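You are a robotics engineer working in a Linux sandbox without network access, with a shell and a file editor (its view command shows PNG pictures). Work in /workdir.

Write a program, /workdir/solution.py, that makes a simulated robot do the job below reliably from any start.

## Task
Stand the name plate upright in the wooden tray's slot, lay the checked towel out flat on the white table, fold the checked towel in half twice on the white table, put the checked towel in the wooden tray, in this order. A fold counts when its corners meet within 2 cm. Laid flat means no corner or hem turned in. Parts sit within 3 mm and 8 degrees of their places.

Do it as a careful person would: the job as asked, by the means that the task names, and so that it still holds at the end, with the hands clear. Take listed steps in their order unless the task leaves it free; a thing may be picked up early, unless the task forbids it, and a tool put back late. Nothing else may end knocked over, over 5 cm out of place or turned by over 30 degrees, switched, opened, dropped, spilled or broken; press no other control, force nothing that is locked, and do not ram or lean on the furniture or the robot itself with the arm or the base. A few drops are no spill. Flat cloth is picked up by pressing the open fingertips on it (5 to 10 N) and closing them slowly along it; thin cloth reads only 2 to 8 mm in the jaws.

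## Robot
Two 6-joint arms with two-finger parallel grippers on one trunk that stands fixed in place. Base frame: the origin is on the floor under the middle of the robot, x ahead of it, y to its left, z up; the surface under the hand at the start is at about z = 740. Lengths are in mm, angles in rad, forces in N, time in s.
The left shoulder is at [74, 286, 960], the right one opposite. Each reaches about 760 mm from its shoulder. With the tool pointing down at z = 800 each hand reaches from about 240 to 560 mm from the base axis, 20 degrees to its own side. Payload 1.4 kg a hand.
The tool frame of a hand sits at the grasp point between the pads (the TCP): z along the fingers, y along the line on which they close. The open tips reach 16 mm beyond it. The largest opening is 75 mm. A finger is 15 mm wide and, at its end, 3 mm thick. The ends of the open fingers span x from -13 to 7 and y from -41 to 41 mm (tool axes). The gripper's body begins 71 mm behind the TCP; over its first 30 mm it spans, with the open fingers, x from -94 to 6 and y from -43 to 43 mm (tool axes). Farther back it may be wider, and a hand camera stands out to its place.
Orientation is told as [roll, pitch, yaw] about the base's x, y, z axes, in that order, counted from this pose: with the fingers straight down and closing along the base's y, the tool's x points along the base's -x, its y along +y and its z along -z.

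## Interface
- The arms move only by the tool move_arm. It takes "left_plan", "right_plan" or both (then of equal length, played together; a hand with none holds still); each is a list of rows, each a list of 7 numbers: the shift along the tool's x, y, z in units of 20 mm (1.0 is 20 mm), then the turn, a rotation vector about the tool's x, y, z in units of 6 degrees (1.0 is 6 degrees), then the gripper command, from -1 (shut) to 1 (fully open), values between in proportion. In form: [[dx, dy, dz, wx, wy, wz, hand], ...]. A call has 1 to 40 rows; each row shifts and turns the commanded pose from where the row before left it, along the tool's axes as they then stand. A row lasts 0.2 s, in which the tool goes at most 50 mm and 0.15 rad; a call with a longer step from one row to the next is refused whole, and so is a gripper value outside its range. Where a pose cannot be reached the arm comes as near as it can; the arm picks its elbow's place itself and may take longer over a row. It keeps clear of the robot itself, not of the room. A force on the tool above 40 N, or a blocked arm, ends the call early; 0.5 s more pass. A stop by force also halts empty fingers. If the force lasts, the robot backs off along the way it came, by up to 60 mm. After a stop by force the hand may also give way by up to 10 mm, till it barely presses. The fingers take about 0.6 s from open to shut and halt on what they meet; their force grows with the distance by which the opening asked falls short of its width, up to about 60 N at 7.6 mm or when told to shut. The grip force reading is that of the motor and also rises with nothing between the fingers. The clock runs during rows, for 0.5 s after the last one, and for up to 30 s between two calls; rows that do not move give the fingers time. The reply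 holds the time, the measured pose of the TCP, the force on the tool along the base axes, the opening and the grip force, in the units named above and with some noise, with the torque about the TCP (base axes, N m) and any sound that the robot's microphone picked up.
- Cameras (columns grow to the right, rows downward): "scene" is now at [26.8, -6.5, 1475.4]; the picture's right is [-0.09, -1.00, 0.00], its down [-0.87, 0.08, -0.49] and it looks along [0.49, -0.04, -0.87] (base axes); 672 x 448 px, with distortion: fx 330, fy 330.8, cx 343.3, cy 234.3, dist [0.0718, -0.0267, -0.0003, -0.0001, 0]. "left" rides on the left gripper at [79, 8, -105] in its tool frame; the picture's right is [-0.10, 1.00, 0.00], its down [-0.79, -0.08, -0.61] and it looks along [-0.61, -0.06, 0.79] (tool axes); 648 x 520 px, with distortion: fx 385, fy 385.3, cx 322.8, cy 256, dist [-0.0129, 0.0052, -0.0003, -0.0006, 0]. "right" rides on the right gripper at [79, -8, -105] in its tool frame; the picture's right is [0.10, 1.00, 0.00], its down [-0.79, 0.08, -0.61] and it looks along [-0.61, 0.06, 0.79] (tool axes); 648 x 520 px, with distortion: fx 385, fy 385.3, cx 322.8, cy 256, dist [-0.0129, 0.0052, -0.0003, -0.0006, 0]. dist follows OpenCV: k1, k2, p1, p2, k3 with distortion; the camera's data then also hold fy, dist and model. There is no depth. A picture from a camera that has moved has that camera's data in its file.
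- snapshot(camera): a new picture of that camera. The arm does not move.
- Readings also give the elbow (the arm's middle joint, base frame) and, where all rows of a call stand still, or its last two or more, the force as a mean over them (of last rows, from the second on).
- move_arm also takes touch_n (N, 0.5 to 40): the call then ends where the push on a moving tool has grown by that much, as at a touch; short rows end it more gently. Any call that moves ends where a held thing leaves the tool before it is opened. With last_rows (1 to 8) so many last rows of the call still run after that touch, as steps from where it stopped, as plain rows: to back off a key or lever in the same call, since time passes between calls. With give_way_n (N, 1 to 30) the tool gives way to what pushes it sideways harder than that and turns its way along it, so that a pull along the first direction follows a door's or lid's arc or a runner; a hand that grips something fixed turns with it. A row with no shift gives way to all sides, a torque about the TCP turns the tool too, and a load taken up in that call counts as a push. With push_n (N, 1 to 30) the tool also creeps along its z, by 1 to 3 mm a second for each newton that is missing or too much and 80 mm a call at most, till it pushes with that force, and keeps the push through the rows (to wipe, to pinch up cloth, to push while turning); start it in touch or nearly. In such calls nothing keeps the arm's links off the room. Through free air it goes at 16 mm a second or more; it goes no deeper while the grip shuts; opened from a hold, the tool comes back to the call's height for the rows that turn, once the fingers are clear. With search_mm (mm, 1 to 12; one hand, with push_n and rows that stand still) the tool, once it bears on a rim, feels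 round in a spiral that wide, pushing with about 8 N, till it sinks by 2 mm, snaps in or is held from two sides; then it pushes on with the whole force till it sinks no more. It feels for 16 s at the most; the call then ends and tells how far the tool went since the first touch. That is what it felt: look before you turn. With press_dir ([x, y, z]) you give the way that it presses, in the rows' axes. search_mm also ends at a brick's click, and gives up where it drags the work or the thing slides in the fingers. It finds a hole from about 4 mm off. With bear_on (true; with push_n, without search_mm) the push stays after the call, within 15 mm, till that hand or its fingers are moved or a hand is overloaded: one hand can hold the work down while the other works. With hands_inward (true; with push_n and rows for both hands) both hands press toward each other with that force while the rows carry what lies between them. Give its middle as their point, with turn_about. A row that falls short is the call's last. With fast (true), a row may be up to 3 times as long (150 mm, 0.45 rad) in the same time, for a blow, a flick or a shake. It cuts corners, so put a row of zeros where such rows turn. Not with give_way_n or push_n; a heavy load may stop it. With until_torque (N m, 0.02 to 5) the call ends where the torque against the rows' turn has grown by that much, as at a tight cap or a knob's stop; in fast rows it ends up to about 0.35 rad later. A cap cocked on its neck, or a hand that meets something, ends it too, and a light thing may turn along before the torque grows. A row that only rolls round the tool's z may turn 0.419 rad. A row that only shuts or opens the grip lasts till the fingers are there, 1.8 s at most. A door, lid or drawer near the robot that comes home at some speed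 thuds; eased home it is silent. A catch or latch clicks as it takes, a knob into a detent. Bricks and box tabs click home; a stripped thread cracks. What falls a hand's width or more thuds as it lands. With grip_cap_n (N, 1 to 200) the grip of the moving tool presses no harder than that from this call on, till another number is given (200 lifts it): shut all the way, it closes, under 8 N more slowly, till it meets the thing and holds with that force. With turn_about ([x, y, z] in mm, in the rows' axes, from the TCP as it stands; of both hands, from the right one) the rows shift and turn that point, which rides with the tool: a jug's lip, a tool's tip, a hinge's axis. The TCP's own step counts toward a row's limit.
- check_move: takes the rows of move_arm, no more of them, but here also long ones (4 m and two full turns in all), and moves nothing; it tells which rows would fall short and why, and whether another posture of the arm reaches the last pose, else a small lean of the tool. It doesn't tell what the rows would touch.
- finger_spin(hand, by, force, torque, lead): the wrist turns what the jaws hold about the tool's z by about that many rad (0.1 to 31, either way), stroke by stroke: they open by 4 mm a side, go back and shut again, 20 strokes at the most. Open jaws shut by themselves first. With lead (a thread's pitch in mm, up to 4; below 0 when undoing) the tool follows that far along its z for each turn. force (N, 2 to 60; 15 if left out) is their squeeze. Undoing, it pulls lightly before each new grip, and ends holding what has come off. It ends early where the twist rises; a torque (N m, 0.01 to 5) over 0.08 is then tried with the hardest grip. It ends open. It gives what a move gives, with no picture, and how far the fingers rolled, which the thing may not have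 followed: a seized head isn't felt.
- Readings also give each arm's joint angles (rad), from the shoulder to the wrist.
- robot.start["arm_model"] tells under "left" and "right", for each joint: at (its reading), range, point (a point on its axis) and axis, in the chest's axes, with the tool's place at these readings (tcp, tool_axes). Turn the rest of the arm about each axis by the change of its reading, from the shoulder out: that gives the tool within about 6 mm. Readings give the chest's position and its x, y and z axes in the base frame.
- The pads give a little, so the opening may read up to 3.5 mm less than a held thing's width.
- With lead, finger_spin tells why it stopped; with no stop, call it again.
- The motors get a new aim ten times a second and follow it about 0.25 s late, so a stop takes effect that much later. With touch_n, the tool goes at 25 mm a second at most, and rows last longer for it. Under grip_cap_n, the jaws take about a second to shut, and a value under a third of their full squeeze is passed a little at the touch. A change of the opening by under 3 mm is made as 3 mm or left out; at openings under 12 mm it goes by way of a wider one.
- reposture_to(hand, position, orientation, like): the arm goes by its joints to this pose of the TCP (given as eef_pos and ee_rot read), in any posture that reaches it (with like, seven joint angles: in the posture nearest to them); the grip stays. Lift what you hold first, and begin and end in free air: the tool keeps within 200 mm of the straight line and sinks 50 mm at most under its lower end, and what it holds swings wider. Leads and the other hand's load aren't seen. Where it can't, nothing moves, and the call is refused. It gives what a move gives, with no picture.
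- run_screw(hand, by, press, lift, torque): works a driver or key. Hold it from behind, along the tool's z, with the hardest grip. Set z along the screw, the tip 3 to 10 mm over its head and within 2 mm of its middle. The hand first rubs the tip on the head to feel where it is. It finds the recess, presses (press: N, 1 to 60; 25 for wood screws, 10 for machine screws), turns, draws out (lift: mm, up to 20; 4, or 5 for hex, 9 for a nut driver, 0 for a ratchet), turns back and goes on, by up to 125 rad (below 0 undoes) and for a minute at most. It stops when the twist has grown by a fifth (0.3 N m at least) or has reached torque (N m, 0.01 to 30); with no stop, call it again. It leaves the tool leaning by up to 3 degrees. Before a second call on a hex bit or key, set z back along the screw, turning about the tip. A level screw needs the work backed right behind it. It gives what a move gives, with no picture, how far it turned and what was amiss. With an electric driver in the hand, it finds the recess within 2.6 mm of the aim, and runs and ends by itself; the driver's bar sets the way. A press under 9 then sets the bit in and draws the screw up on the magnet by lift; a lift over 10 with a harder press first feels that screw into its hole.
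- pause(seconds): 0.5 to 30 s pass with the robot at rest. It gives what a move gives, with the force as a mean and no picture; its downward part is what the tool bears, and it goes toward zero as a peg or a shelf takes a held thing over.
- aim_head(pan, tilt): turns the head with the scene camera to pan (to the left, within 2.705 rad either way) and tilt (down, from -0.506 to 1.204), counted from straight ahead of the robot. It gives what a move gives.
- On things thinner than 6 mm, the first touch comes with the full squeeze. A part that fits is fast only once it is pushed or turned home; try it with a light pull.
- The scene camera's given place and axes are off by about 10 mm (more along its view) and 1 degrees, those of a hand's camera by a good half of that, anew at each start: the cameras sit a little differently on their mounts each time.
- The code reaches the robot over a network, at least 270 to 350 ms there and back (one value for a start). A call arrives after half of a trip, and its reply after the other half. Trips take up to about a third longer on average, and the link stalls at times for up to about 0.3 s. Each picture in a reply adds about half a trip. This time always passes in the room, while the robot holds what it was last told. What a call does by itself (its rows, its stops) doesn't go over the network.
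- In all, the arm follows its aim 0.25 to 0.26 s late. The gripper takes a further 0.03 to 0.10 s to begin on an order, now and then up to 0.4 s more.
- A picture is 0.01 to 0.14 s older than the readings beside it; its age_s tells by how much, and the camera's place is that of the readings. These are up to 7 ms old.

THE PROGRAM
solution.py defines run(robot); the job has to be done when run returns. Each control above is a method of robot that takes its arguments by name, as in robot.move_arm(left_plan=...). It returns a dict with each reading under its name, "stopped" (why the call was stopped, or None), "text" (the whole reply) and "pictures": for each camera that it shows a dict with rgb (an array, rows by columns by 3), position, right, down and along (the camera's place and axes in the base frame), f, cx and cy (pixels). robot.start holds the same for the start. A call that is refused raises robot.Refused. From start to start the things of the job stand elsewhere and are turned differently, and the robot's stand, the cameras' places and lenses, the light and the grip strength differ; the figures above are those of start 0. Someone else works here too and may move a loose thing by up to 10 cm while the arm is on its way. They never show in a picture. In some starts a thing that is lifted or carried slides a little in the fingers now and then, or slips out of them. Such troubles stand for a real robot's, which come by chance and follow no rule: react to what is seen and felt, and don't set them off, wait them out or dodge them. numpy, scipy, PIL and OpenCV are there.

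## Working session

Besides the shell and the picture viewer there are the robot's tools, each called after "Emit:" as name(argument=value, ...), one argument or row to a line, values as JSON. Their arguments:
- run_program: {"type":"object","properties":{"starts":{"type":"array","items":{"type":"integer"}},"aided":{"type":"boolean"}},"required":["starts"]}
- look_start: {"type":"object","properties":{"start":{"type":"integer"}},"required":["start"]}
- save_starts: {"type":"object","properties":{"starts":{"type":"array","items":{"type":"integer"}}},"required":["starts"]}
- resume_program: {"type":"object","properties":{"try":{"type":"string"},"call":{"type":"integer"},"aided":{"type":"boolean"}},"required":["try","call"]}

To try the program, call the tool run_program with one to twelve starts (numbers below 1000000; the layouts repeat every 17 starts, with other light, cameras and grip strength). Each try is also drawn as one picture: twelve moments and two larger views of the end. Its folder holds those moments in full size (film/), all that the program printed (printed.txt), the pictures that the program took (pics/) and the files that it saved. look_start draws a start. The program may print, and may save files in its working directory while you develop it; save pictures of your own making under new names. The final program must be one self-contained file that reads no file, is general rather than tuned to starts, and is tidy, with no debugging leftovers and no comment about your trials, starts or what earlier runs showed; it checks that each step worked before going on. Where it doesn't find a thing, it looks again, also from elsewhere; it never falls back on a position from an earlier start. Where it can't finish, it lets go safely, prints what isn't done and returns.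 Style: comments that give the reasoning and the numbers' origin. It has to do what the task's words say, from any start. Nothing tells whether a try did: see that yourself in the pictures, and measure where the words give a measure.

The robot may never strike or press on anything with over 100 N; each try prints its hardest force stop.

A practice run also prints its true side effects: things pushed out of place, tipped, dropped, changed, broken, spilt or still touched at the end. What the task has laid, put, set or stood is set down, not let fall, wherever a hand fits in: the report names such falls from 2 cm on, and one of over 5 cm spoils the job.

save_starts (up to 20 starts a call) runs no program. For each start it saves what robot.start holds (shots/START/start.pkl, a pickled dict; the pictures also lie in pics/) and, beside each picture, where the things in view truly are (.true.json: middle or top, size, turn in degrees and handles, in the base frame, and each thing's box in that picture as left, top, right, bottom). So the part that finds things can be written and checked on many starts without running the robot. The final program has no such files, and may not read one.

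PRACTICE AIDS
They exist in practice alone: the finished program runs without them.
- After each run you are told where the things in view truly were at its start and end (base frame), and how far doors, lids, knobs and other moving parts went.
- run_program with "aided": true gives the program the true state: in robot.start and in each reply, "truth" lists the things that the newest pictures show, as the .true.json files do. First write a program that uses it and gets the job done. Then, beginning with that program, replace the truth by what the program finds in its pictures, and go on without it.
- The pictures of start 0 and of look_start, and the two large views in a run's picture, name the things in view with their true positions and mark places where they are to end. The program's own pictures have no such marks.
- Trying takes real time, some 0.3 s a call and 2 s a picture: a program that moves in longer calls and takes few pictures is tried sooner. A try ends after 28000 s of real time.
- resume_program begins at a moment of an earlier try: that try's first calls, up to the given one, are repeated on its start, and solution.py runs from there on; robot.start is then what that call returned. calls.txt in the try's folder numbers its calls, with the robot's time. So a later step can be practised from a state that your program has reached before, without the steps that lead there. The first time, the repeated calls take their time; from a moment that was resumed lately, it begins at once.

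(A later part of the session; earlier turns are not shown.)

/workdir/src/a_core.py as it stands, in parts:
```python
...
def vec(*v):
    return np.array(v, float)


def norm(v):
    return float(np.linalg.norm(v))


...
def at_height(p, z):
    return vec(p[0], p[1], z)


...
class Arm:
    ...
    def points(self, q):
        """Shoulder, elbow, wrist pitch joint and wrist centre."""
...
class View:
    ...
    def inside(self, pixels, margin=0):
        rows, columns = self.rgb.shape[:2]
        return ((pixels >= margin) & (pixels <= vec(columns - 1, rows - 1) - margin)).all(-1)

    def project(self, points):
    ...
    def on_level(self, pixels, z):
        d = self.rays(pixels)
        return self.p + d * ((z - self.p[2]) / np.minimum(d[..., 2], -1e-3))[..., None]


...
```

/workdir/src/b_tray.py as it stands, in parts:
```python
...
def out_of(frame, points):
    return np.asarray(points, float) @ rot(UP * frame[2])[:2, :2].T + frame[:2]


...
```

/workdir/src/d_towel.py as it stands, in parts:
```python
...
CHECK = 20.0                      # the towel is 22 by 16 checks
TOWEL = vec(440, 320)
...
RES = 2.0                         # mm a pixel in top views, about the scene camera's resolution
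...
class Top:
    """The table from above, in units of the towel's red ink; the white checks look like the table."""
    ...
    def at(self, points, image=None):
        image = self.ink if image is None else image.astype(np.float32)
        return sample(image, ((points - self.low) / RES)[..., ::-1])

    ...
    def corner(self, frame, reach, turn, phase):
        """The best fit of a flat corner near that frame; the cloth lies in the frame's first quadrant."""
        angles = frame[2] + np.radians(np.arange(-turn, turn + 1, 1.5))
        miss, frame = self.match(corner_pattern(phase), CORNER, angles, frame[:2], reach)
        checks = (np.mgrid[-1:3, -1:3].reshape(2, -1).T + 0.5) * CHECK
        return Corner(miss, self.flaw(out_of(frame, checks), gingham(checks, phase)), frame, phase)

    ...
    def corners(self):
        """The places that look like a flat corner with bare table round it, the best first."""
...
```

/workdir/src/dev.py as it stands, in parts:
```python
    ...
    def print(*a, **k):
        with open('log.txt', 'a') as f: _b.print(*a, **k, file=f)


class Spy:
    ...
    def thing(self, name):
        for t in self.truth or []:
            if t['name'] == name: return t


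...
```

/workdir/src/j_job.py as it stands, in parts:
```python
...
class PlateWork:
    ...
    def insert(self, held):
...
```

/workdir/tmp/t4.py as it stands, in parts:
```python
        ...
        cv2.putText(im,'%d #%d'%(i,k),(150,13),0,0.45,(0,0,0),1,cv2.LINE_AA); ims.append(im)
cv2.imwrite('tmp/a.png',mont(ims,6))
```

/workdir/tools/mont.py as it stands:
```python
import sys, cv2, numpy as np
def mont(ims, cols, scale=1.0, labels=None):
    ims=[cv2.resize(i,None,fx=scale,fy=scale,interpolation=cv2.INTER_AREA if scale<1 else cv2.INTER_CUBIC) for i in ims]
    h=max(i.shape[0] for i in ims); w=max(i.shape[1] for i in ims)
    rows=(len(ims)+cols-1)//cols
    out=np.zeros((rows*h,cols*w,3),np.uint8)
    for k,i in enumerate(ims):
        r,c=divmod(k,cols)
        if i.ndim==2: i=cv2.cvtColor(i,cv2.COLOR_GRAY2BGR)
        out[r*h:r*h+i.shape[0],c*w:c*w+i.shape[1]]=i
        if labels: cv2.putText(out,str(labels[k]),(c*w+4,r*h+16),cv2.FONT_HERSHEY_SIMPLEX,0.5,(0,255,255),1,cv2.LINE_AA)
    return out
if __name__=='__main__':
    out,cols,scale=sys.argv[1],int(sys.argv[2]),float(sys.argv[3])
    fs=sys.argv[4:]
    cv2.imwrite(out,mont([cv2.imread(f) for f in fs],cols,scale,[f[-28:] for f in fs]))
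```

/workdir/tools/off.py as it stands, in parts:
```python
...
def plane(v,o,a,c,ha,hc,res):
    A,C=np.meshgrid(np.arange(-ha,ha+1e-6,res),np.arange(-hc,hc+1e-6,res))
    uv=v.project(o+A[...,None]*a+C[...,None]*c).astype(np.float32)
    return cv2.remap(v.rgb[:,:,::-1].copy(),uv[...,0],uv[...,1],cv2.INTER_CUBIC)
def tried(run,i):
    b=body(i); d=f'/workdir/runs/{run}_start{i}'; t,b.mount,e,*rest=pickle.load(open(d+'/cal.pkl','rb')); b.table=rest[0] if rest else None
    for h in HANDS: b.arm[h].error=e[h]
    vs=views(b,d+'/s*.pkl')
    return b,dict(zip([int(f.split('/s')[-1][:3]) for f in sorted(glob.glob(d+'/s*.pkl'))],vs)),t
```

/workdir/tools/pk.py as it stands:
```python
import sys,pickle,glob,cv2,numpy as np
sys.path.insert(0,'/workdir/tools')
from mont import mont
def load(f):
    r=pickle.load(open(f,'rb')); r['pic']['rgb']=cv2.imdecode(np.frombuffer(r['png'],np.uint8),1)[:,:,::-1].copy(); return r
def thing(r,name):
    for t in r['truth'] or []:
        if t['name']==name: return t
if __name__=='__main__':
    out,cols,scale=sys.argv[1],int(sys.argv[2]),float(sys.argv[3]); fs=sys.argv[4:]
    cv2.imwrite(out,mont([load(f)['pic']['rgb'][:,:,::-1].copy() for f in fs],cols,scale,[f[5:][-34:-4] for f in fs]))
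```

```bash
cd /workdir; cat src/j_job.py src/dev.py; cat exp.py; cat tools/off.py tools/big.py
```

```text
# ---------------------------------------------------------------- the robot at the table

PRESS = 16.0               # the soft arm turns this overtravel into the 5 to 10 N that a pinch needs
HEAD_TILT = 1.05           # with the head straight, the scene camera then sees the whole table


class Station:
    """The robot with calibrated cameras, and where the tray stands."""

    def __init__(self, robot):
        self.robot, self.body = robot, Body(robot)
        self.tray = self.table = self.near = self.surveyed = None

    def park(self, hands=HANDS):
        """Beside the table's near corners the arms hide nothing from the scene camera."""
        goals = {h: (vec(250, SIDE[h] * 520, 980), tool_down(SIDE[h] * np.pi / 4)) for h in hands}
        goals = {h: goal for h, goal in goals.items() if norm(self.body.aim(h)[0] - goal[0]) > 15}
        if goals:
            self.body.move(goals, step=45, by_joints=True)

    def hand_view(self, hand, tip, yaw, lean=0.0):
        pose = self.body.arm[hand].reach(tip, np.radians(yaw), np.radians(lean))
        if pose is None:
            return None
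        self.body.move({hand: pose}, step=45, by_joints=True, grip=1.0)
        return self.body.look(hand)

    def head_view(self, pan=0.0):
        self.robot.aim_head(pan=float(pan), tilt=HEAD_TILT)
        return self.body.look("scene")

    def find_tray(self):
        """With the head straight first, then turned to either side."""
        for pan in (0.0, -0.6, 0.6, -0.3):
            view = self.head_view(pan)
            tray = tray_pose(view)
            if tray is not None:
                return tray, view
        raise Trouble("the wooden tray is not to be seen")

    def survey(self):
        """Shows the tray to all three cameras and calibrates them on it. Turning the head brings the
        tray to the part of the scene picture where the towel will be."""
        self.park()
        for _ in range(3):
            tray, first = self.find_tray()
            x, y, side = tray[0], tray[1], np.sign(tray[1])
            self.near = "left" if side > 0 else "right"
            far = OTHER[self.near]
            views = [first] + [self.head_view(heading(tray) + side * turn) for turn in (-0.1, 0.45)]
            self.robot.aim_head(pan=0.0, tilt=HEAD_TILT)
            views += [self.hand_view(far, vec(min(x - 110, 380), side * min(abs(y) - 340, 40), 880), 0),   # for the fingertips
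                      self.hand_view(far, vec(min(x - 130, 370), side * min(abs(y) - 170, 130), 1020), side * 50, 10),
                      self.hand_view(far, vec(min(x - 20, 450), side * min(abs(y) - 220, 130), 980), side * 90, 15)]
            self.park([far])
            views += [self.hand_view(self.near, vec(x - 110, y - side * 300, 880), -side * 10),
                      self.hand_view(self.near, vec(x - 80, y - side * 50, 930), side * 90),
                      self.hand_view(self.near, vec(x - 130, y, 840), 0, -15),
                      self.hand_view(self.near, vec(x - 130, y, 950), 0)]
            self.park([self.near])
            if norm((self.find_tray()[0] - tray) * (1, 1, 150)) > 5:
                continue                                    # it was moved meanwhile
            self.surveyed = [view for view in views if view is not None], tray
            self.tray, agreeing = calibrate(self.body, *self.surveyed)
            if len(agreeing) >= 6 and len(set(agreeing)) == 3:
                self.table = find_table(self.body.correct(first), self.tray)
                return
        raise Trouble("the cameras do not agree on the tray")

    def look_at_table(self, holding=()):
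        """The table from above, with the free hands out of the way. The tray may have been moved."""
        self.park([hand for hand in HANDS if hand not in holding])
        view = self.body.look("scene")
        tray = None if holding else tray_pose(view)
        if tray is not None:
            self.tray = tray
        return Top(view, self.table, self.tray)

    def feel_table(self):
        """A pinch needs both fingertips level within a degree, which the cameras alone don't give. So
        each hand bears on the bare table with one fingertip and then the other, in two directions."""
        body, touches = self.body, []
        for hand in HANDS:
            base = body.arm[hand].base[:2]
            for _ in range(3):
                spots = self.look_at_table().bare(70)
                spots = spots[(np.linalg.norm(spots - base, axis=1) < 450) & (spots[:, 0] > 280)]
                if not len(spots):
                    break
                spot = spots[np.linalg.norm(spots - vec(420, SIDE[hand] * 150), axis=1).argmin()]
                felt = []
                for yaw in (0.0, -SIDE[hand] * np.pi / 2):
                    for side in (-1, 1):
                        R = tool_down(yaw, 0.0, side * np.radians(-5))
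                        p = at_height(spot, TABLE_Z) - TIP * R[:, 2]
                        if side < 0:
                            body.move({hand: (p + 45 * UP, R)}, by_joints=True, grip=1.0)
                        body.move({hand: [(p + 12 * UP, R)] * (side < 0) + [(p - PRESS * UP, R)]}, step=9, rest=2)
                        felt.append((hand, side, body.reading(hand)))
                    body.move({hand: (p + 60 * UP, R)}, step=20)
                if np.linalg.norm(self.look_at_table().bare(50) - spot, axis=1).min() < 5:    # and it still is bare
                    touches += felt
                    break
        calibrate(body, *self.surveyed, touches)

    def clear(self, hand, poses, grip):
        """Whether the arm passes these poses without meeting a limit or the robot's stand."""
        if min(self.body.arm[hand].margin(*pose) for pose in poses) < 0.1:
            return False
        rows, (p0, R0) = [], self.body.told[hand]
        for p, R in (self.body.arm[hand].read(*pose) for pose in poses):
            rows.append([float(v) for v in np.r_[R0.T @ (p - p0) / ROW_MM, rotvec(R0.T @ R) / ROW_RAD, grip]])
            p0, R0 = p, R
        return "fall short" not in self.robot.check_move(**{hand + "_plan": rows})["text"]


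# ---------------------------------------------------------------- step 1: the name plate

SURE = 0.55                # the lettering scores 0.7 to 0.9, other things under 0.4
PAD = vec(-3, 0, 8)        # the middle of the pads' last 16 mm, tool axes
PLATE_GRIP = vec(0, 0, 16)     # 12 mm under the top edge: the fingertips stay above the slot's box
SPARE = vec(3, 0, 0)           # room for the last corrections


class PlateWork:
    """The plate is held by its two narrow edges: so the hand gets to it even under the stand's
    overhang, and its camera sees the plate's foot and the slot together."""

    def __init__(self, station):
        self.station, self.body, self.hand = station, station.body, station.near

    def run(self):
        plate = None
        for _ in range(5):
            held, plate = self.pick_up(plate or self.search()), None
            if held is None:
                continue
            if abs(held[1][0, 2]) > np.sin(np.radians(19)):
                plate = self.stand_down(held)       # the camera sees it edge-on: take it anew in the open
            elif self.insert(held):
                return
        raise Trouble("the name plate does not stand in its slot")

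    def search(self):
        """Looks along the strip before the tray, then along the rest of the table."""
        x, y, side = self.station.tray[0], self.station.tray[1], SIDE[self.hand]
        for back, aside in ((110, 110), (110, 20), (110, -70), (150, 60), (150, -30), (60, 200), (150, 200),
                            (110, -160), (0, 110), (0, 200), (110, 300), (0, 300), (110, 400), (0, 400)):
            view = self.station.hand_view(self.hand, vec(max(x - back, 270), y - side * aside, 865), side * 90)
            score, plate = (0, None) if view is None else Lettering(view).find()
            if score > SURE:
                facing_ahead = self.body.arm[self.hand].reach(self.body.tip(self.hand) + 10 * UP, 0.0, -0.2)
                self.body.move({self.hand: facing_ahead}, by_joints=True)
                return plate
        raise Trouble("the name plate is not to be seen")

    def pose_at(self, plate, lean, away, up):
        """The grasp pose with that lean (degrees), shifted away from the robot and up; None if the
        arm can't get there."""
        yaw = wrap(heading(plate[1][:, 1]) - self.station.tray[2], np.pi) + self.station.tray[2]
        R = tool_down(yaw, np.radians(lean))
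        p = plate[0] + plate[1] @ PLATE_GRIP - R @ PAD + vec(away, 0, up)
        way = [p + vec(50, 0, 30), p - 30 * R[:, 2] - SPARE, p - SPARE]
        return (p, R) if self.station.clear(self.hand, [(point, R) for point in way], 1.0) else None

    def look_closely(self, plate):
        """From the robot's side or, where the stand is in the way, from behind."""
        for option in ((-15, 10, 37), (-39, 64, 30), (0, 0, 38)):
            pose = self.pose_at(plate, *option)
            if pose is not None:
                way = [(pose[0] + (40, 0, 20), pose[1])] if norm(self.body.aim(self.hand)[0] - pose[0]) > 70 else []
                self.body.move({self.hand: way + [pose]}, step=30, by_joints=True, rest=1)
                score, seen = Lettering(self.body.look(self.hand)).find()
                print("hover %.2f" % score, seen and seen[0] - plate[0])
                if score > SURE:
                    return seen
        return None

    def shift(self, by, **options):
        p, R = self.body.aim(self.hand)
        self.body.move({self.hand: (p + by, R)}, **options)

    def pick_up(self, plate):
        """Returns the plate's pose in tool axes, or None if it isn't in the hand."""
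        body, hand = self.body, self.hand
        for _ in range(3):                          # till two looks agree: the plate may be moved meanwhile
            before, plate = plate, self.look_closely(plate)
            if plate is None:
                self.shift(vec(40, 0, 25))
                return None
            if norm(plate[0] - before[0]) < 10:
                break
        # Leaning the hand away from the robot, and taking the plate lower, keeps it clear of the stand.
        options = (-15, 0, 0), (-15, 4, 0), (-33, 0, -8), (-39, 4, -16), (-5, 0, 0), (10, 0, 0)
        poses = (self.pose_at(plate, *option) for option in options)
        p, R = next((pose for pose in poses if pose is not None), (None, None))
        if p is None:
            raise Trouble("the name plate is out of reach")
        body.approach(hand, (p, R), -R[:, 2], (36, 27, 0))
        body.jaws([hand], opening(2 * PLATE_HALF[0] - 10), rows=8)
        body.jaws([hand], -1.0, rows=1, rest=1)
        p, R = body.pose(hand)
        held = R.T @ (plate[0] - p) * (1, 0, 1), R.T @ plate[1]
        if not self.holding():
            body.jaws([hand], 1.0)
        self.shift(-42 * R[:, 2], step=12)
        if not self.holding():
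            self.shift(vec(40, 0, 20))
            return None
        return held

    def holding(self):
        return abs(self.body.width(self.hand) - 2 * PLATE_HALF[0] + 1.5) < 4

    def carry_pose(self, held, foot, yaw):
        """The hand's pose that holds the plate upright across yaw, with its foot's middle at foot."""
        across = heading((self.body.pose(self.hand)[1] @ held[1])[:, 1])
        R = rot(UP * (across + wrap(yaw - across, np.pi) - np.pi / 2)) @ held[1].T
        return foot + PLATE_HALF[2] * UP - R @ held[0], R

    def let_go(self):
        """Stops pressing, opens, and draws the fingers out along their length."""
        (p, R), (aim, _) = self.body.pose(self.hand), self.body.aim(self.hand)
        self.shift((p - aim) * (1, 1, 0.7))
        self.body.jaws([self.hand], 1.0)
        self.shift(-45 * R[:, 2], step=15)

    def stand_down(self, held):
        """Stands the plate on the table in front of the slot and returns its pose."""
        tray = self.station.tray
        foot = np.r_[out_of(tray, (BOX_X - 38, 0)), TABLE_Z]
        goal = self.carry_pose(held, foot, tray[2])
        self.body.move({self.hand: (goal[0] + 38 * UP, goal[1])}, step=15)
        self.body.approach(self.hand, goal, UP, (12, 6, -7))
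        self.let_go()
        return standing_plate(*foot[:2], tray[2] - np.pi / 2)

    def sight(self, held):
        """Holds the plate just behind the slot, where one picture shows both: the camera's errors then
        cancel. Returns the plate's pose in the hand and the slot's, or None for the slot."""
        body, hand, tray = self.body, self.hand, self.station.tray
        mouth = np.r_[out_of(tray, (BOX_X, 0)), BOX_Z]
        for behind in (36, 44):
            body.move({hand: self.carry_pose(held, mouth + behind * along(tray[2]) + 14 * UP, tray[2])}, step=20, rest=1)
            view = body.look(hand)
            p, R = view.tool
            plate, slot = find_held_plate(view, (p + R @ held[0], R @ held[1])), find_slot(view, tray)
            print("slot", slot and (slot[0] - mouth, np.degrees(slot[1] - tray[2]).round(1)), "plate", plate and (R.T @ (plate[0] - p) - held[0], np.degrees(rotvec(held[1].T @ R.T @ plate[1]))))
            if plate is not None:
                held = R.T @ (plate[0] - p), R.T @ plate[1]
                if slot is not None:
                    break
        return held, slot

    def enter(self, held, slot):
        """Lowers the plate into the slot; True if it is in. From 9 mm on it can't topple any more,
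        and pulling it out askew could lift the light tray."""
        body, hand = self.body, self.hand
        goal = self.carry_pose(held, *slot)
        body.move({hand: (goal[0] + 17 * UP, goal[1])}, step=12)
        body.approach(hand, goal, UP, (12, 8, 4))
        print("off", body.pose(hand)[0] - goal[0])

        def depth():
            return goal[0][2] - body.pose(hand)[0][2]

        # The soft arm turns 8 mm of overtravel into about 4 N: light enough to slide the foot about on the rim.
        self.shift(-12 * UP, step=3, rest=1)
        p, R = body.aim(hand)
        print("depth %.1f" % depth())
        for aside in (0, 3.5, -3.5):
            if depth() < 4:
                sweep = [(p + rot(UP * slot[1]) @ vec(ahead, aside, 0), R) for ahead in (-5, 5, 0)]
                body.move({hand: sweep}, step=1.2, rest=1)
                print("sweep %.1f" % depth())
        if depth() >= 4:
            self.shift(-(SLOT_DEPTH - 2) * UP, step=4, rest=1)
        print("in %.1f" % depth())
        return depth() > 9

    def insert(self, held):
        body, hand = self.body, self.hand
        for _ in range(5):
            held, slot = self.sight(held)
            if not self.holding():
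                return False
            if slot is None:                          # the tray has been moved
                self.shift(80 * UP)
                self.station.park([hand])
                self.station.tray = self.station.find_tray()[0]
                body.move({hand: self.carry_pose(held, at_height(self.station.tray, 880) - (110, 0, 0),
                                                 self.station.tray[2])}, by_joints=True)
            elif self.enter(held, slot):
                self.let_go()
                return self.seated(slot)
            else:
                body.move({hand: self.carry_pose(held, slot[0] + 16 * UP, slot[1])}, step=8)
        raise Trouble("the name plate does not go into the slot")

    def seated(self, slot):
        """The lettering must show where it is when the plate stands on the slot's floor."""
        def pose_of(x, y, yaw):
            return vec(x, y, slot[0][2] - SLOT_DEPTH + PLATE_HALF[2]), rot(UP * yaw)

        lettering = Lettering(self.body.look(self.hand))
        score, plate = lettering.refine(pose_of, np.r_[slot[0][:2], slot[1] - np.pi / 2])
        print("seated %.2f" % score, plate[0] - slot[0])
        return score > SURE and norm((plate[0] - slot[0])[:2]) < 6


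# ---- development aids
import time as _time, pickle as _pickle
np.set_printoptions(precision=1, suppress=True, linewidth=220)
rad = np.radians
import builtins as _b
say = _b.print
if __name__ == '<run_path>':
    def print(*a, **k):
        with open('log.txt', 'a') as f: _b.print(*a, **k, file=f)


class Spy:
    def __init__(self, robot, verbose=True):
        self._r = robot; self.start = robot.start; self.Refused = robot.Refused; self.n = 0; self.truth = robot.start.get('truth'); self.v = verbose
        self.log = []
        self.last = robot.start

    def __getattr__(self, name):
        f = getattr(self._r, name)
        def call(**k):
            t0 = _time.time()
            r = f(**k); self.n += 1
            if r.get('truth'): self.truth = r['truth']
            if 'left_eef_pos' in r: self.last = r
            if name == 'snapshot':
                rec = dict(pic=r['pictures'][k['camera']], truth=r.get('truth'), cam=k['camera'], state={a: b for a, b in self.last.items() if a not in ('pictures', 'text', 'truth', 'arm_model')})
                rec['pic'] = dict(rec['pic']); rec['png'] = cv2.imencode('.png', rec['pic'].pop('rgb')[:, :, ::-1])[1].tobytes()
                _pickle.dump(rec, open('s%03d_%s.pkl' % (self.n, k['camera']), 'wb'))
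                if self.v: print('#%d snap %s' % (self.n, k['camera']))
            elif name == 'move_arm' and self.v:
                s = ''
                for h in HANDS:
                    if h + '_plan' in k:
                        s += ' %s n%d p%s r%s F%s w%.1f g%.0f' % (h[0], len(k[h + '_plan']), np.array(r[h + '_eef_pos']), np.degrees(r[h + '_ee_rot']), np.array(r[h + '_wrist_force']), r[h + '_grip_width'], r[h + '_grip_force'])
                extra = [l for l in r['text'].split('\n') if not l.startswith(('stopped', 'time', 'left_', 'right_', 'left joints', 'right joints', 'chest', 'head'))]
                print('#%d t%.1f%s %s %s real %.1f' % (self.n, r['time'], s, (r['stopped'] or '')[:90], extra or '', _time.time() - t0))
            return r
        return call

    def thing(self, name):
        for t in self.truth or []:
            if t['name'] == name: return t


def dev_pinch(body, h, pose, felt=(0, 0, 0, 0)):
    t = body.robot.thing('checked towel'); p = pose[0] + TIP * pose[1][:, 2]
    d = np.linalg.norm(np.array(t['own_corners'])[:, :2] - p[:2], axis=1) if t else np.zeros(1)
    print('#%d %s %d,%d y%d w%.1f c%d d%.0f r%.1f M%.2f z%.0f F%.0f' % (body.robot.n, h[0], p[0], p[1], np.degrees(wrap(heading(pose[1][:, 1]) - np.pi / 2)), body.width(h), d.argmin(), d.min(), *felt))


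def resumed(robot, cal):
    r = Spy(robot, False); s = Station.__new__(Station); b = s.body = Body.__new__(Body); s.robot = b.robot = r
    b.now = r.pause(seconds=0.5); A = np.array
    b.arm = {h: Arm(ARM_MODEL[h], A(b.now["chest position"], float)) for h in HANDS}
    for h in HANDS: b.arm[h].error = A(cal['error'][h])
    b.grip = {h: 1.0 if b.width(h) > 60 else opening(b.width(h)) if b.width(h) > 8 else -1.0 for h in HANDS}
    b.told = {h: b.reading(h) for h in HANDS}
    b.mount = {c: A(m) for c, m in cal['mount'].items()}; b.seat = {h: (A(p), A(R)) for h, (p, R) in cal['seat'].items()}
    s.tray, s.table, s.near = A(cal['tray']), tuple(A(cal['table'])), 'right'
    save_cal(s)
    return r, s


def save_cal(s):
    _pickle.dump((s.tray, s.body.mount, {h: s.body.arm[h].error for h in HANDS}, s.table), open('cal.pkl', 'wb'))


def blame(e):
    import traceback
    print(type(e).__name__, ' '.join('%s:%d' % (x.name, x.lineno) for x in traceback.extract_tb(e.__traceback__)[1:]), e)


ARM_MODEL = {'left': {'at': [0.77405, 0.30491, 0.0, 1.56032, 1.27357, 1.57446, 0.77004], 'range': [[-2.58309, 3.01942], [-1.53589, 2.05949], [0.0, 0.0], [0.03491, 3.05433], [-1.53589, 1.53589], [0.03491, 3.10669], [-2.05949, 2.05949]], 'point': [[60.0, 300.0, -40.9], [74.3, 286.0, 0.0], [74.3, 286.0, 0.0], [131.0, 230.6, 251.8], [311.1, 54.5, 238.1], [339.5, 26.8, 164.2], [311.4, 54.4, 128.8]], 'axis': [[0.0, 0.0, -1.0], [0.6991, 0.715, 0.0], [0.0, 0.0, 0.0], [0.6991, 0.715, 0.0], [0.6991, 0.715, 0.0], [0.715, -0.6991, 0.0028], [-0.0046, -0.0007, 1.0]], 'slides': [False, False, False, False, False, False, False], 'tcp': [268.0, 54.7, -2.4], 'tool_axes': [[-1.0, 0.004, -0.0046], [0.004, 1.0, 0.0007], [0.0046, 0.0007, -1.0]]}, 'right': {'at': [0.46565, 0.14364, 0.0, 1.60727, 1.38876, 1.56661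, 0.46408], 'range': [[-2.58309, 3.01942], [-1.53589, 2.05949], [0.0, 0.0], [0.03491, 3.05433], [-1.53589, 1.53589], [0.03491, 3.10669], [-2.05949, 2.05949]], 'point': [[60.0, -300.0, -40.9], [77.9, -291.0, 0.0], [77.9, -291.0, 0.0], [111.6, -274.0, 261.3], [336.6, -161.0, 276.4], [372.0, -143.2, 202.5], [336.7, -160.8, 167.1]], 'axis': [[0.0, 0.0, 1.0], [-0.4491, 0.8935, 0.0], [0.0, 0.0, 0.0], [-0.4491, 0.8935, 0.0], [-0.4491, 0.8935, 0.0], [-0.8935, -0.4491, -0.0021], [0.0, 0.0046, -1.0]], 'slides': [False, False, False, False, False, False, False], 'tcp': [292.7, -160.2, 36.1], 'tool_axes': [[-1.0, -0.0016, 0.0], [-0.0016, 1.0, 0.0046], [0.0, 0.0046, -1.0]]}}

def run(robot):
    r=Spy(robot,False); s=Station(r); s.survey(); s.feel_table(); save_cal(s); b=s.body
    f=Flattening(s); variant=int(abs(robot.start['left_eef_pos'][0])*10)%3; say('variant',variant)
    try:
        top=f.look(); h='left'; c=top.corners()[0]
        point=out_of(c.frame,(36,36)); inward=c.frame[2]+np.pi/4; pose=f.rough_pose(h,point,inward)
        f.hover({h:pose},110,opening(PINCH_MM)); f.pinch({h:pose},{h:inward})
        near=s.table[0][0]; x=max(near+150,400); y=max(-90,s.tray[1]+112+130); inw=both(-90)
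        for k in range(3):
            f.carry({h:[at_height(b.tip(h),max(b.tip(h)[2],900)),vec(x,y+100,1275)]},inw)
            p,R=b.aim(h)
            if variant==1: print(b.play({h:[(p+dz*UP,R,-1) for dz in (-130,-130,0,0,-130,-130,0,0,0,0)]},fast=True))
            if variant==2: print(b.play({h:[(p+vec(0,dy,0),R,-1) for dy in (70,70,-70,-70,70,70,-70,-70,0,0,0,0,0)]},fast=True))
            b.look('scene')
            f.carry({h:[vec(x,y+t*470,1245-t*345) for t in np.linspace(0,1,6)]},inw)
            top=f.look(); t=r.thing('checked towel'); print('#%d'%r.n,b.tip(h),[np.round(c) for c in t['own_corners']])
        f.put_down()
    except Exception as e: blame(e); say('failed')
"""offline helpers: the program's namespace and a Body without a robot"""
import sys,glob,pickle,types; sys.path.insert(0,'/workdir/tools')
from pk import load,thing
from mont import mont
src=''.join(open(f).read() for f in sorted(glob.glob('/workdir/src/[a-z]_*.py')))
exec(compile(src,'sol','exec'),globals())
np.set_printoptions(precision=1,suppress=True,linewidth=220)
def body(i=0):
    return Body(types.SimpleNamespace(start=pickle.load(open(f'/workdir/shots/{i%17}/start.pkl','rb'))))
def views(b,pat):
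    rs=[load(f) for f in sorted(glob.glob(pat))]
    vs=[b.correct(View(r['pic'],r['cam'])) for r in rs]
    for v,r in zip(vs,rs):
        v.rec=r
        if v.camera in HANDS: v.opening=r['state'].get(v.camera+'_grip_width',75)
    return vs
def dots(v,uv,col=(0,255,0),im=None,r=1):
    im=v.rgb[:,:,::-1].copy() if im is None else im
    for p in np.reshape(uv,(-1,2)): cv2.circle(im,(int(p[0]*8),int(p[1]*8)),r*8,col,-1,cv2.LINE_AA,3)
    return im
def calibrated(i,run='024'):
    cal=pickle.load(open('/workdir/tmp/cal.pkl','rb')); b=body(i); t,b.mount,e=cal[i]
    for h in HANDS: b.arm[h].error=e[h]
    vs=views(b,f'/workdir/runs/{run}_start{i}/s*.pkl')
    for h in HANDS: b.fingers[h]=find_fingers([v for v in vs[:9] if v.camera==h])[1]
    return b,[b.correct(v) for v in vs],t
def plane(v,o,a,c,ha,hc,res):
    A,C=np.meshgrid(np.arange(-ha,ha+1e-6,res),np.arange(-hc,hc+1e-6,res))
    uv=v.project(o+A[...,None]*a+C[...,None]*c).astype(np.float32)
    return cv2.remap(v.rgb[:,:,::-1].copy(),uv[...,0],uv[...,1],cv2.INTER_CUBIC)
def tried(run,i):
    b=body(i); d=f'/workdir/runs/{run}_start{i}'; t,b.mount,e,*rest=pickle.load(open(d+'/cal.pkl','rb')); b.table=rest[0] if rest else None
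    for h in HANDS: b.arm[h].error=e[h]
    vs=views(b,d+'/s*.pkl')
    return b,dict(zip([int(f.split('/s')[-1][:3]) for f in sorted(glob.glob(d+'/s*.pkl'))],vs)),t
"""big.py out res cols run:start:call ... : top views centred on the towel"""
import sys; sys.path.insert(0,'/workdir/tools')
from off import *
out,res,cols=sys.argv[1],float(sys.argv[2]),int(sys.argv[3]); ims=[]; cache={}
for a in sys.argv[4:]:
    run,i,k=a.split(':'); i=int(i); k=int(k)
    if (run,i) not in cache: cache[run,i]=tried(run,i)
    b,vs,t=cache[run,i]; k=k if k>=0 else [n for n,v in vs.items() if v.camera=='scene'][k]; v=vs[k]; tw=thing(v.rec,'checked towel'); tc=np.array(tw['own_corners'])
    c=at_height((tc.min(0)+tc.max(0))/2,741.5); im=plane(v,c,vec(0,-1,0),vec(-1,0,0),260,200,res)
    im=np.clip(im*(215/np.percentile(im.max(2),90)),0,255).astype(np.uint8)
    for q in tc:
        z=q[2]; q=v.on_level(v.project(q),741.5)-c; q=(int((260-q[1])/res),int((200-q[0])/res))
        cv2.circle(im,q,2,(255,0,0),-1); cv2.putText(im,'%d'%(z-741),(q[0]+4,q[1]+12),0,0.4,(255,0,0),1)
    cv2.putText(im,'%s:%d #%d %s'%(run,i,k,tw['lies_open']),(3,13),0,0.45,(0,0,0),1,cv2.LINE_AA); ims.append(im)
cv2.imwrite(out,mont(ims,cols))
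```

```bash
cd /workdir; ls runs | tr '\n' ' ' | cut -c1-200; ls runs/039_start0; cat > tmp/t5.py <<'E'
import sys; sys.path.insert(0,'/workdir/tools')
from off import *
ims=[]
for i in (0,3):
    b,vs,t=tried('039',i)
    for k,v in vs.items():
        tw=thing(v.rec,'checked towel')
        if tw and k<30 and v.camera!='scene':
            tc=np.array(tw['own_corners']); uv=v.project(tc)
            if v.inside(uv).sum()>=3:
                im=v.rgb[:,:,::-1].copy()
                for n,q in enumerate(uv): cv2.circle(im,tuple(int(a) for a in q),3,(255,0,0),-1); cv2.putText(im,str(n),(int(q[0])+5,int(q[1])),0,0.6,(255,0,0),2)
                ims.append(im); print(i,k,v.camera)
b,vs,t=tried('039',0); v=vs[min(vs)]; tw=thing(v.rec,'checked towel'); tc=np.array(tw['own_corners']); print(tw)
im=plane(v,vec(470,230,750),vec(0,-1,0),vec(-1,0,0),200,200,0.6)
for n,q in enumerate(tc):
    q=v.on_level(v.project(q),750)-vec(470,230,750); q=(int((200-q[1])/.6),int((200-q[0])/.6)); cv2.circle(im,q,3,(255,0,0),-1); cv2.putText(im,str(n),(q[0]+5,q[1]),0,0.6,(255,0,0),2)
cv2.imwrite('tmp/a.png',mont([im]+ims[:1],2))
E
python tmp/t5.py
```

```text
002_start0 003_start0 004_start0 005_start0 006_start0 007_start0 008_start0 009_start0 010_start0 010_start11 010_start5 010_start7 011_start0 012_start0 013_start0 014_start0 015_start0 016_start0 0
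cal.pkl
calls.txt
film
film.png
log.txt
pics
printed.txt
s003_scene.pkl
s005_scene.pkl
s007_scene.pkl
s010_left.pkl
s012_left.pkl
s014_left.pkl
s017_right.pkl
s019_right.pkl
s021_right.pkl
s023_right.pkl
s026_scene.pkl
s027_scene.pkl
s037_scene.pkl
s038_scene.pkl
s048_scene.pkl
s049_scene.pkl
s057_scene.pkl
s059_scene.pkl
s062_scene.pkl
s064_scene.pkl
s067_scene.pkl
s069_scene.pkl
solution.py
{'name': 'checked towel', 'centre': [447.0, 238.0, 759.0], 'corners': [[459.0, 349.0, 754.0], [340.0, 160.0, 756.0], [504.0, 135.0, 744.0], [608.0, 287.0, 741.0]], 'top_z': 798.0, 'own_corners': [[408.0, 245.0, 741.0], [339.0, 164.0, 770.0], [445.0, 144.0, 741.0], [608.0, 287.0, 741.0]], 'lies_open': 0.3}
```

View /workdir/tmp/a.png

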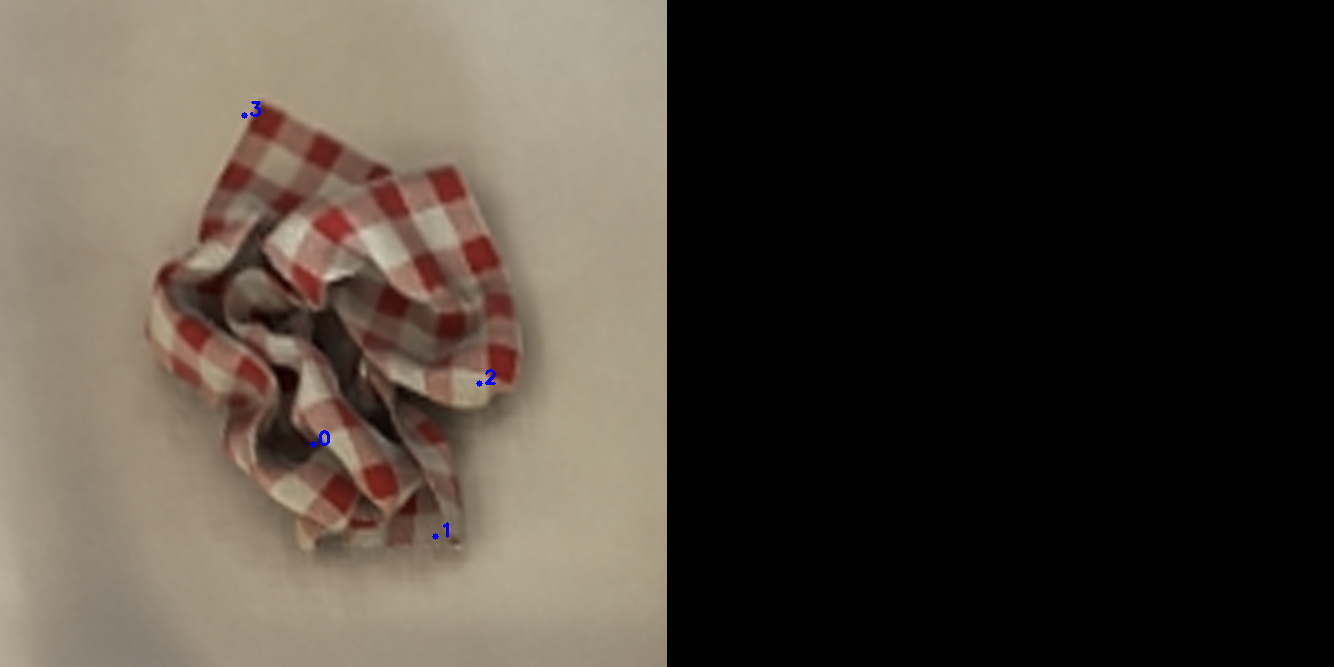

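```bash
cd /workdir; cat tools/seq.py; ls -d runs/03[4-8]*; python tools/big.py tmp/a.png 1.35 4 034:0:88 034:0:102 034:3:80 034:3:94 034:8:83 038:1:110 038:3:133 038:9:102 038:9:116 038:8:196 038:0:109 034:8:-1
```

```text
"""seq.py out run res starts... : the scene pictures of the cloth stage from above"""
import sys; sys.path.insert(0,'/workdir/tools')
from off import *
out,run,res=sys.argv[1],sys.argv[2],float(sys.argv[3])
starts=[int(a) for a in sys.argv[4:]] or sorted(int(d.split('start')[1]) for d in glob.glob(f'runs/{run}_start*'))
import os; first=int(os.environ.get('FIRST',5)); last=int(os.environ.get('LAST',99))
rows=[]
for i in starts:
    b,vs,t=tried(run,i); sc=[(k,v) for k,v in vs.items() if v.camera=='scene'][first:last]; row=[]
    for k,v in sc:
        c=vec(max(t[0]-10,450),max(t[1]+400,0),741.5); im=plane(v,c,vec(0,-1,0),vec(-1,0,0),330,260,res)
        tw=thing(v.rec,'checked towel')
        for q in (tw['own_corners'] if tw else []):
            q=v.on_level(v.project(np.array(q)),741.5)-c
            cv2.circle(im,(int((330-q[1])/res),int((260-q[0])/res)),2,(255,0,0),-1)
        cv2.putText(im,'%d #%d %s'%(i,k,tw and tw['lies_open']),(3,13),0,0.45,(0,255,255),1,cv2.LINE_AA); row.append(im)
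    rows.append(row)
n=max(len(r) for r in rows); z=next(r for r in rows if r)[0]*0; cols=int(os.environ.get('COLS',n))
cv2.imwrite(out,mont([im for r in rows for im in r+[z]*((n-len(r)) if cols==n else 0)],cols))
runs/034_start0
runs/034_start11
runs/034_start14
runs/034_start3
runs/034_start7
runs/034_start8
runs/035_start3
runs/036_start3
runs/037_start0
runs/037_start3
runs/037_start8
runs/037_start9
runs/038_start0
runs/038_start1
runs/038_start11
runs/038_start14
runs/038_start3
runs/038_start4
runs/038_start5
runs/038_start7
runs/038_start8
runs/038_start9
```

View /workdir/tmp/a.png

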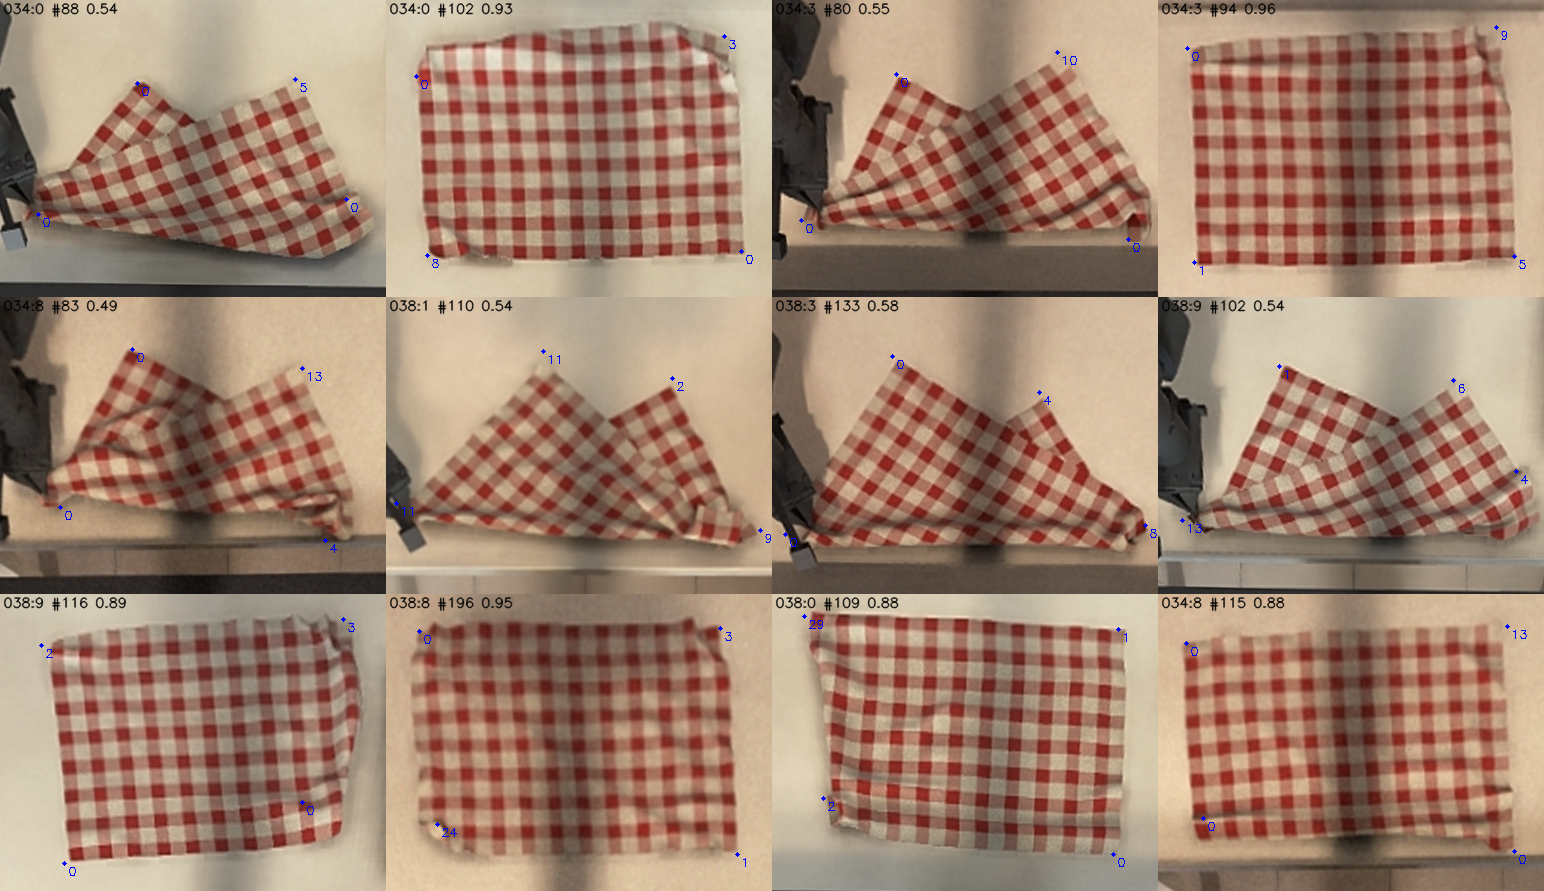

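```bash
cd /workdir; grep -n "def into\|def out_of\|def sample" -A7 src/b_tray.py | head -50; cat >> src/d_towel.py <<'E'

    def reds(self):
        """The middles of the red checks."""
        smooth = ndimage.gaussian_filter(self.ink, 4 / RES)
        peaks = self.points[(smooth == ndimage.maximum_filter(smooth, 9)) & (smooth > 1.35) & self.cloth]
        around = np.mgrid[-14:15:2, -14:15:2].reshape(2, -1).T
        around = around[np.linalg.norm(around, axis=1) < 15]
        for _ in range(3):
            weights = np.clip(self.at(peaks[:, None] + around) - 1.2, 1e-3, 0.5)
            peaks = peaks + weights @ around / weights.sum(1, keepdims=True)
        return peaks


def as_complex(points):
    return np.asarray(points, float) @ (1, 1j)


class Sheet:
    """The part of the towel that lies open next to a corner, followed from red check to red check.
    Places on the cloth are counted in mm from that corner, along its two hems."""

    def __init__(self, top, corner, reds):
        self.top, self.phase, self.turn = top, np.array(corner.phase), np.exp(1j * corner.frame[2])
        first = CHECK * (1.5 - self.phase)
        self.on_cloth, self.on_table = first[None], out_of(corner.frame, first)[None]
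        steps = 2 * CHECK * np.array([(1, 0), (0, 1), (-1, 0), (0, -1)])
        while True:
            nexts = np.unique((self.on_cloth[:, None] + steps).reshape(-1, 2), axis=0)
            new = ~np.isin(as_complex(nexts), as_complex(self.on_cloth))
            nexts = nexts[new & (nexts.min(1) > 0) & (nexts.max(1) < TOWEL[0]) & (nexts.min(1) < TOWEL[1])]
            gaps = np.linalg.norm(self.place(nexts)[:, None] - reds, axis=-1)
            fits = gaps.min(1) < min(max(gaps.min(initial=99) + 2, 5), 13)       # the surest ones first
            if not fits.any():
                break
            self.on_cloth = np.vstack([self.on_cloth, nexts[fits]])
            self.on_table = np.vstack([self.on_table, reds[gaps.argmin(1)[fits]]])
        self.count = len(self.on_cloth)

    def frames(self, points):
        """Where these places of the cloth lie and how it is turned there: a rigid fit to the checks near each."""
        m, z, q = as_complex(self.on_cloth), as_complex(self.on_table), as_complex(points)[..., None]
        squares = np.abs(q - m) ** 2
        wide, close = (np.exp((squares.min(-1, keepdims=True) - squares) / (2 * s * s)) for s in (70, 25))
        wide, close = wide / wide.sum(-1, keepdims=True), close / close.sum(-1, keepdims=True)
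        turn = (wide * (z - (wide @ z)[..., None]) * np.conj(m - (wide @ m)[..., None])).sum(-1) + 100 * self.turn
        place = close @ z + turn / np.abs(turn) * (q[..., 0] - close @ m)
        return np.stack([place.real, place.imag, np.angle(turn)], -1)

    def place(self, points):
        return self.frames(points)[..., :2]
E
cat > tools/lat.py <<'E'
"""lat.py out res cols run:start:call ... : lattice on top views"""
import sys,time; sys.path.insert(0,'/workdir/tools')
from off import *
out,res,cols=sys.argv[1],float(sys.argv[2]),int(sys.argv[3]); ims=[]; cache={}
for a in sys.argv[4:]:
    run,i,k=a.split(':'); i=int(i); k=int(k)
    if (run,i) not in cache: cache[run,i]=tried(run,i)
    b,vs,t=cache[run,i]; k=k if k>=0 else [n for n,v in vs.items() if v.camera=='scene'][k]; v=vs[k]; tw=thing(v.rec,'checked towel'); tc=np.array(tw['own_corners'])
    c=at_height((tc.min(0)+tc.max(0))/2,741.5); im=plane(v,c,vec(0,-1,0),vec(-1,0,0),260,200,res)
    im=np.clip(im*(215/np.percentile(im.max(2),90)),0,255).astype(np.uint8)
    px=lambda q:(int((260-q[1]+c[1])/res),int((200-q[0]+c[0])/res))
    top=Top(v,b.table,t); t0=time.time(); cs=[x for x in top.corners() if x.miss<0.42]; t1=time.time(); reds=top.reds()
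    sh=[Sheet(top,x,reds) for x in cs]; t2=time.time()
    print(a,'%.1f %.1f'%(t1-t0,t2-t1),[(round(x.miss,2),round(x.flaw,2),s.count) for x,s in zip(cs,sh)])
    for q in reds: cv2.circle(im,px(q),1,(255,255,255),-1)
    if sh:
        s=max(sh,key=lambda s:s.count)
        for m,z in zip(s.on_cloth,s.on_table):
            for m2,z2 in zip(s.on_cloth,s.on_table):
                if abs(norm(m-m2)-40)<1: cv2.line(im,px(z),px(z2),(0,255,0),1)
    for x in cs: cv2.circle(im,px(x.frame),3,(255,0,0),-1); cv2.putText(im,'%d/%d'%(x.miss*100,x.flaw*100),px(x.frame),0,0.4,(255,0,0),1)
    cv2.putText(im,'%s:%d #%d %s'%(run,i,k,tw['lies_open']),(3,13),0,0.45,(0,0,0),1,cv2.LINE_AA); ims.append(im)
cv2.imwrite(out,mont(ims,cols))
E
python tools/lat.py tmp/a.png 1.35 4 034:0:88 034:0:102 034:3:80 034:3:94 034:8:83 038:1:110 038:3:133 038:9:102 038:9:116 038:8:196 038:0:109 034:8:-1
```

```text
15:def into(frame, points):
16-    """Table points in a frame (x, y, yaw)."""
17-    return (np.asarray(points)[..., :2] - frame[:2]) @ rot(UP * frame[2])[:2, :2]
18-
19-
20:def out_of(frame, points):
21-    return np.asarray(points, float) @ rot(UP * frame[2])[:2, :2].T + frame[:2]
22-
23-
24-def tray_miss(view, rays, tray):
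25-    """By how many pixels these rays (camera axes) pass outside the tray: two boxes with rounded edges."""
26-    d = rays @ view.R.T
27-    fall = np.maximum(-d[:, 2], 0.05)
034:0:88 12.7 0.0 [(0.16, 0.14, 38), (0.22, 0.11, 10), (0.23, 0.15, 41), (0.34, 0.6, 25), (0.36, 0.57, 18), (0.37, 0.61, 18), (0.4, 0.61, 26), (0.41, 0.56, 8)]
034:0:102 8.7 0.1 [(0.16, 0.09, 84), (0.28, 0.16, 84), (0.31, 0.58, 77), (0.32, 0.54, 33), (0.32, 0.42, 31), (0.34, 0.38, 77), (0.34, 0.56, 66), (0.35, 0.7, 45), (0.36, 0.74, 77), (0.37, 0.76, 55), (0.38, 0.71, 70), (0.39, 0.55, 63)]
034:3:80 5.3 0.0 [(0.14, 0.05, 40), (0.16, 0.07, 14), (0.35, 0.56, 12), (0.36, 0.53, 34), (0.37, 0.75, 9), (0.37, 0.61, 2), (0.38, 0.55, 8)]
034:3:94 7.2 0.1 [(0.15, 0.07, 85), (0.23, 0.13, 85), (0.33, 0.43, 55), (0.33, 0.48, 54), (0.34, 0.52, 41), (0.34, 0.69, 46), (0.35, 0.53, 66), (0.35, 0.75, 63), (0.36, 0.72, 55), (0.37, 0.69, 77), (0.38, 0.74, 63), (0.41, 0.86, 86)]
034:8:83 3.1 0.0 [(0.16, 0.1, 16), (0.2, 0.12, 28), (0.36, 0.55, 8), (0.36, 0.57, 11), (0.39, 0.65, 11), (0.4, 0.66, 19), (0.42, 0.8, 15)]
038:1:110 12.3 0.0 [(0.18, 0.14, 13), (0.21, 0.1, 34), (0.35, 0.47, 12), (0.36, 0.57, 14), (0.39, 0.32, 3), (0.41, 0.75, 10)]
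038:3:133 3.7 0.0 [(0.17, 0.1, 44), (0.26, 0.59, 4), (0.36, 0.53, 15), (0.4, 0.69, 25)]
038:9:102 8.7 0.0 [(0.13, 0.1, 17), (0.14, 0.07, 33), (0.35, 0.63, 15), (0.36, 0.58, 28), (0.38, 0.84, 15), (0.39, 0.64, 5), (0.39, 0.52, 10), (0.41, 0.59, 22)]
038:9:116 5.1 0.1 [(0.15, 0.08, 82), (0.27, 0.41, 82), (0.31, 0.46, 40), (0.33, 0.3, 79), (0.33, 0.47, 64), (0.33, 0.5, 66), (0.35, 0.64, 34), (0.36, 0.78, 62), (0.37, 0.76, 32), (0.38, 0.75, 24)]
038:8:196 8.2 0.1 [(0.23, 0.19, 84), (0.3, 0.53, 78), (0.31, 0.56, 74), (0.32, 0.46, 38), (0.32, 0.56, 38), (0.32, 0.56, 30), (0.34, 0.57, 85), (0.35, 0.61, 62), (0.35, 0.53, 54), (0.36, 0.6, 70), (0.37, 0.72, 41), (0.37, 0.57, 32), (0.38, 0.72, 65)]
038:0:109 8.9 0.1 [(0.18, 0.07, 81), (0.2, 0.16, 81), (0.32, 0.45, 32), (0.34, 0.36, 81), (0.35, 0.68, 49), (0.35, 0.59, 64), (0.36, 0.58, 60), (0.36, 0.72, 72), (0.37, 0.61, 51), (0.39, 0.74, 80)]
034:8:-1 4.5 0.1 [(0.21, 0.16, 78), (0.24, 0.17, 78), (0.3, 0.48, 35), (0.3, 0.36, 77), (0.3, 0.5, 63), (0.31, 0.49, 29), (0.32, 0.51, 64), (0.35, 0.56, 56), (0.36, 0.66, 42), (0.36, 0.52, 55), (0.37, 0.74, 34), (0.38, 0.77, 56), (0.4, 0.74, 56), (0.42, 0.63, 78)]
```

```bash
cd /workdir; uptime; ps aux --sort=-%cpu | head -5 | cut -c1-200
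```

```text
 02:18:58 up  4:30,  0 users,  load average: 0.68, 0.41, 0.40
USER       PID %CPU %MEM    VSZ   RSS TTY      STAT START   TIME COMMAND
root         1  0.4  0.3  65280 13460 ?        S<Ll Dec25   1:14 /process_api --firecracker-init --addr 0.0.0.0:2024 --max-ws-buffer-size 32768 --block-local-connections --log-vsock-port 5002 --contro
root      2859  0.4  0.0      0     0 ?        I    Dec25   0:44 [kdamond.0]
root      6789  0.0  0.0      0     0 ?        I    02:04   0:00 [kworker/1:2-virtio_vsock]
```

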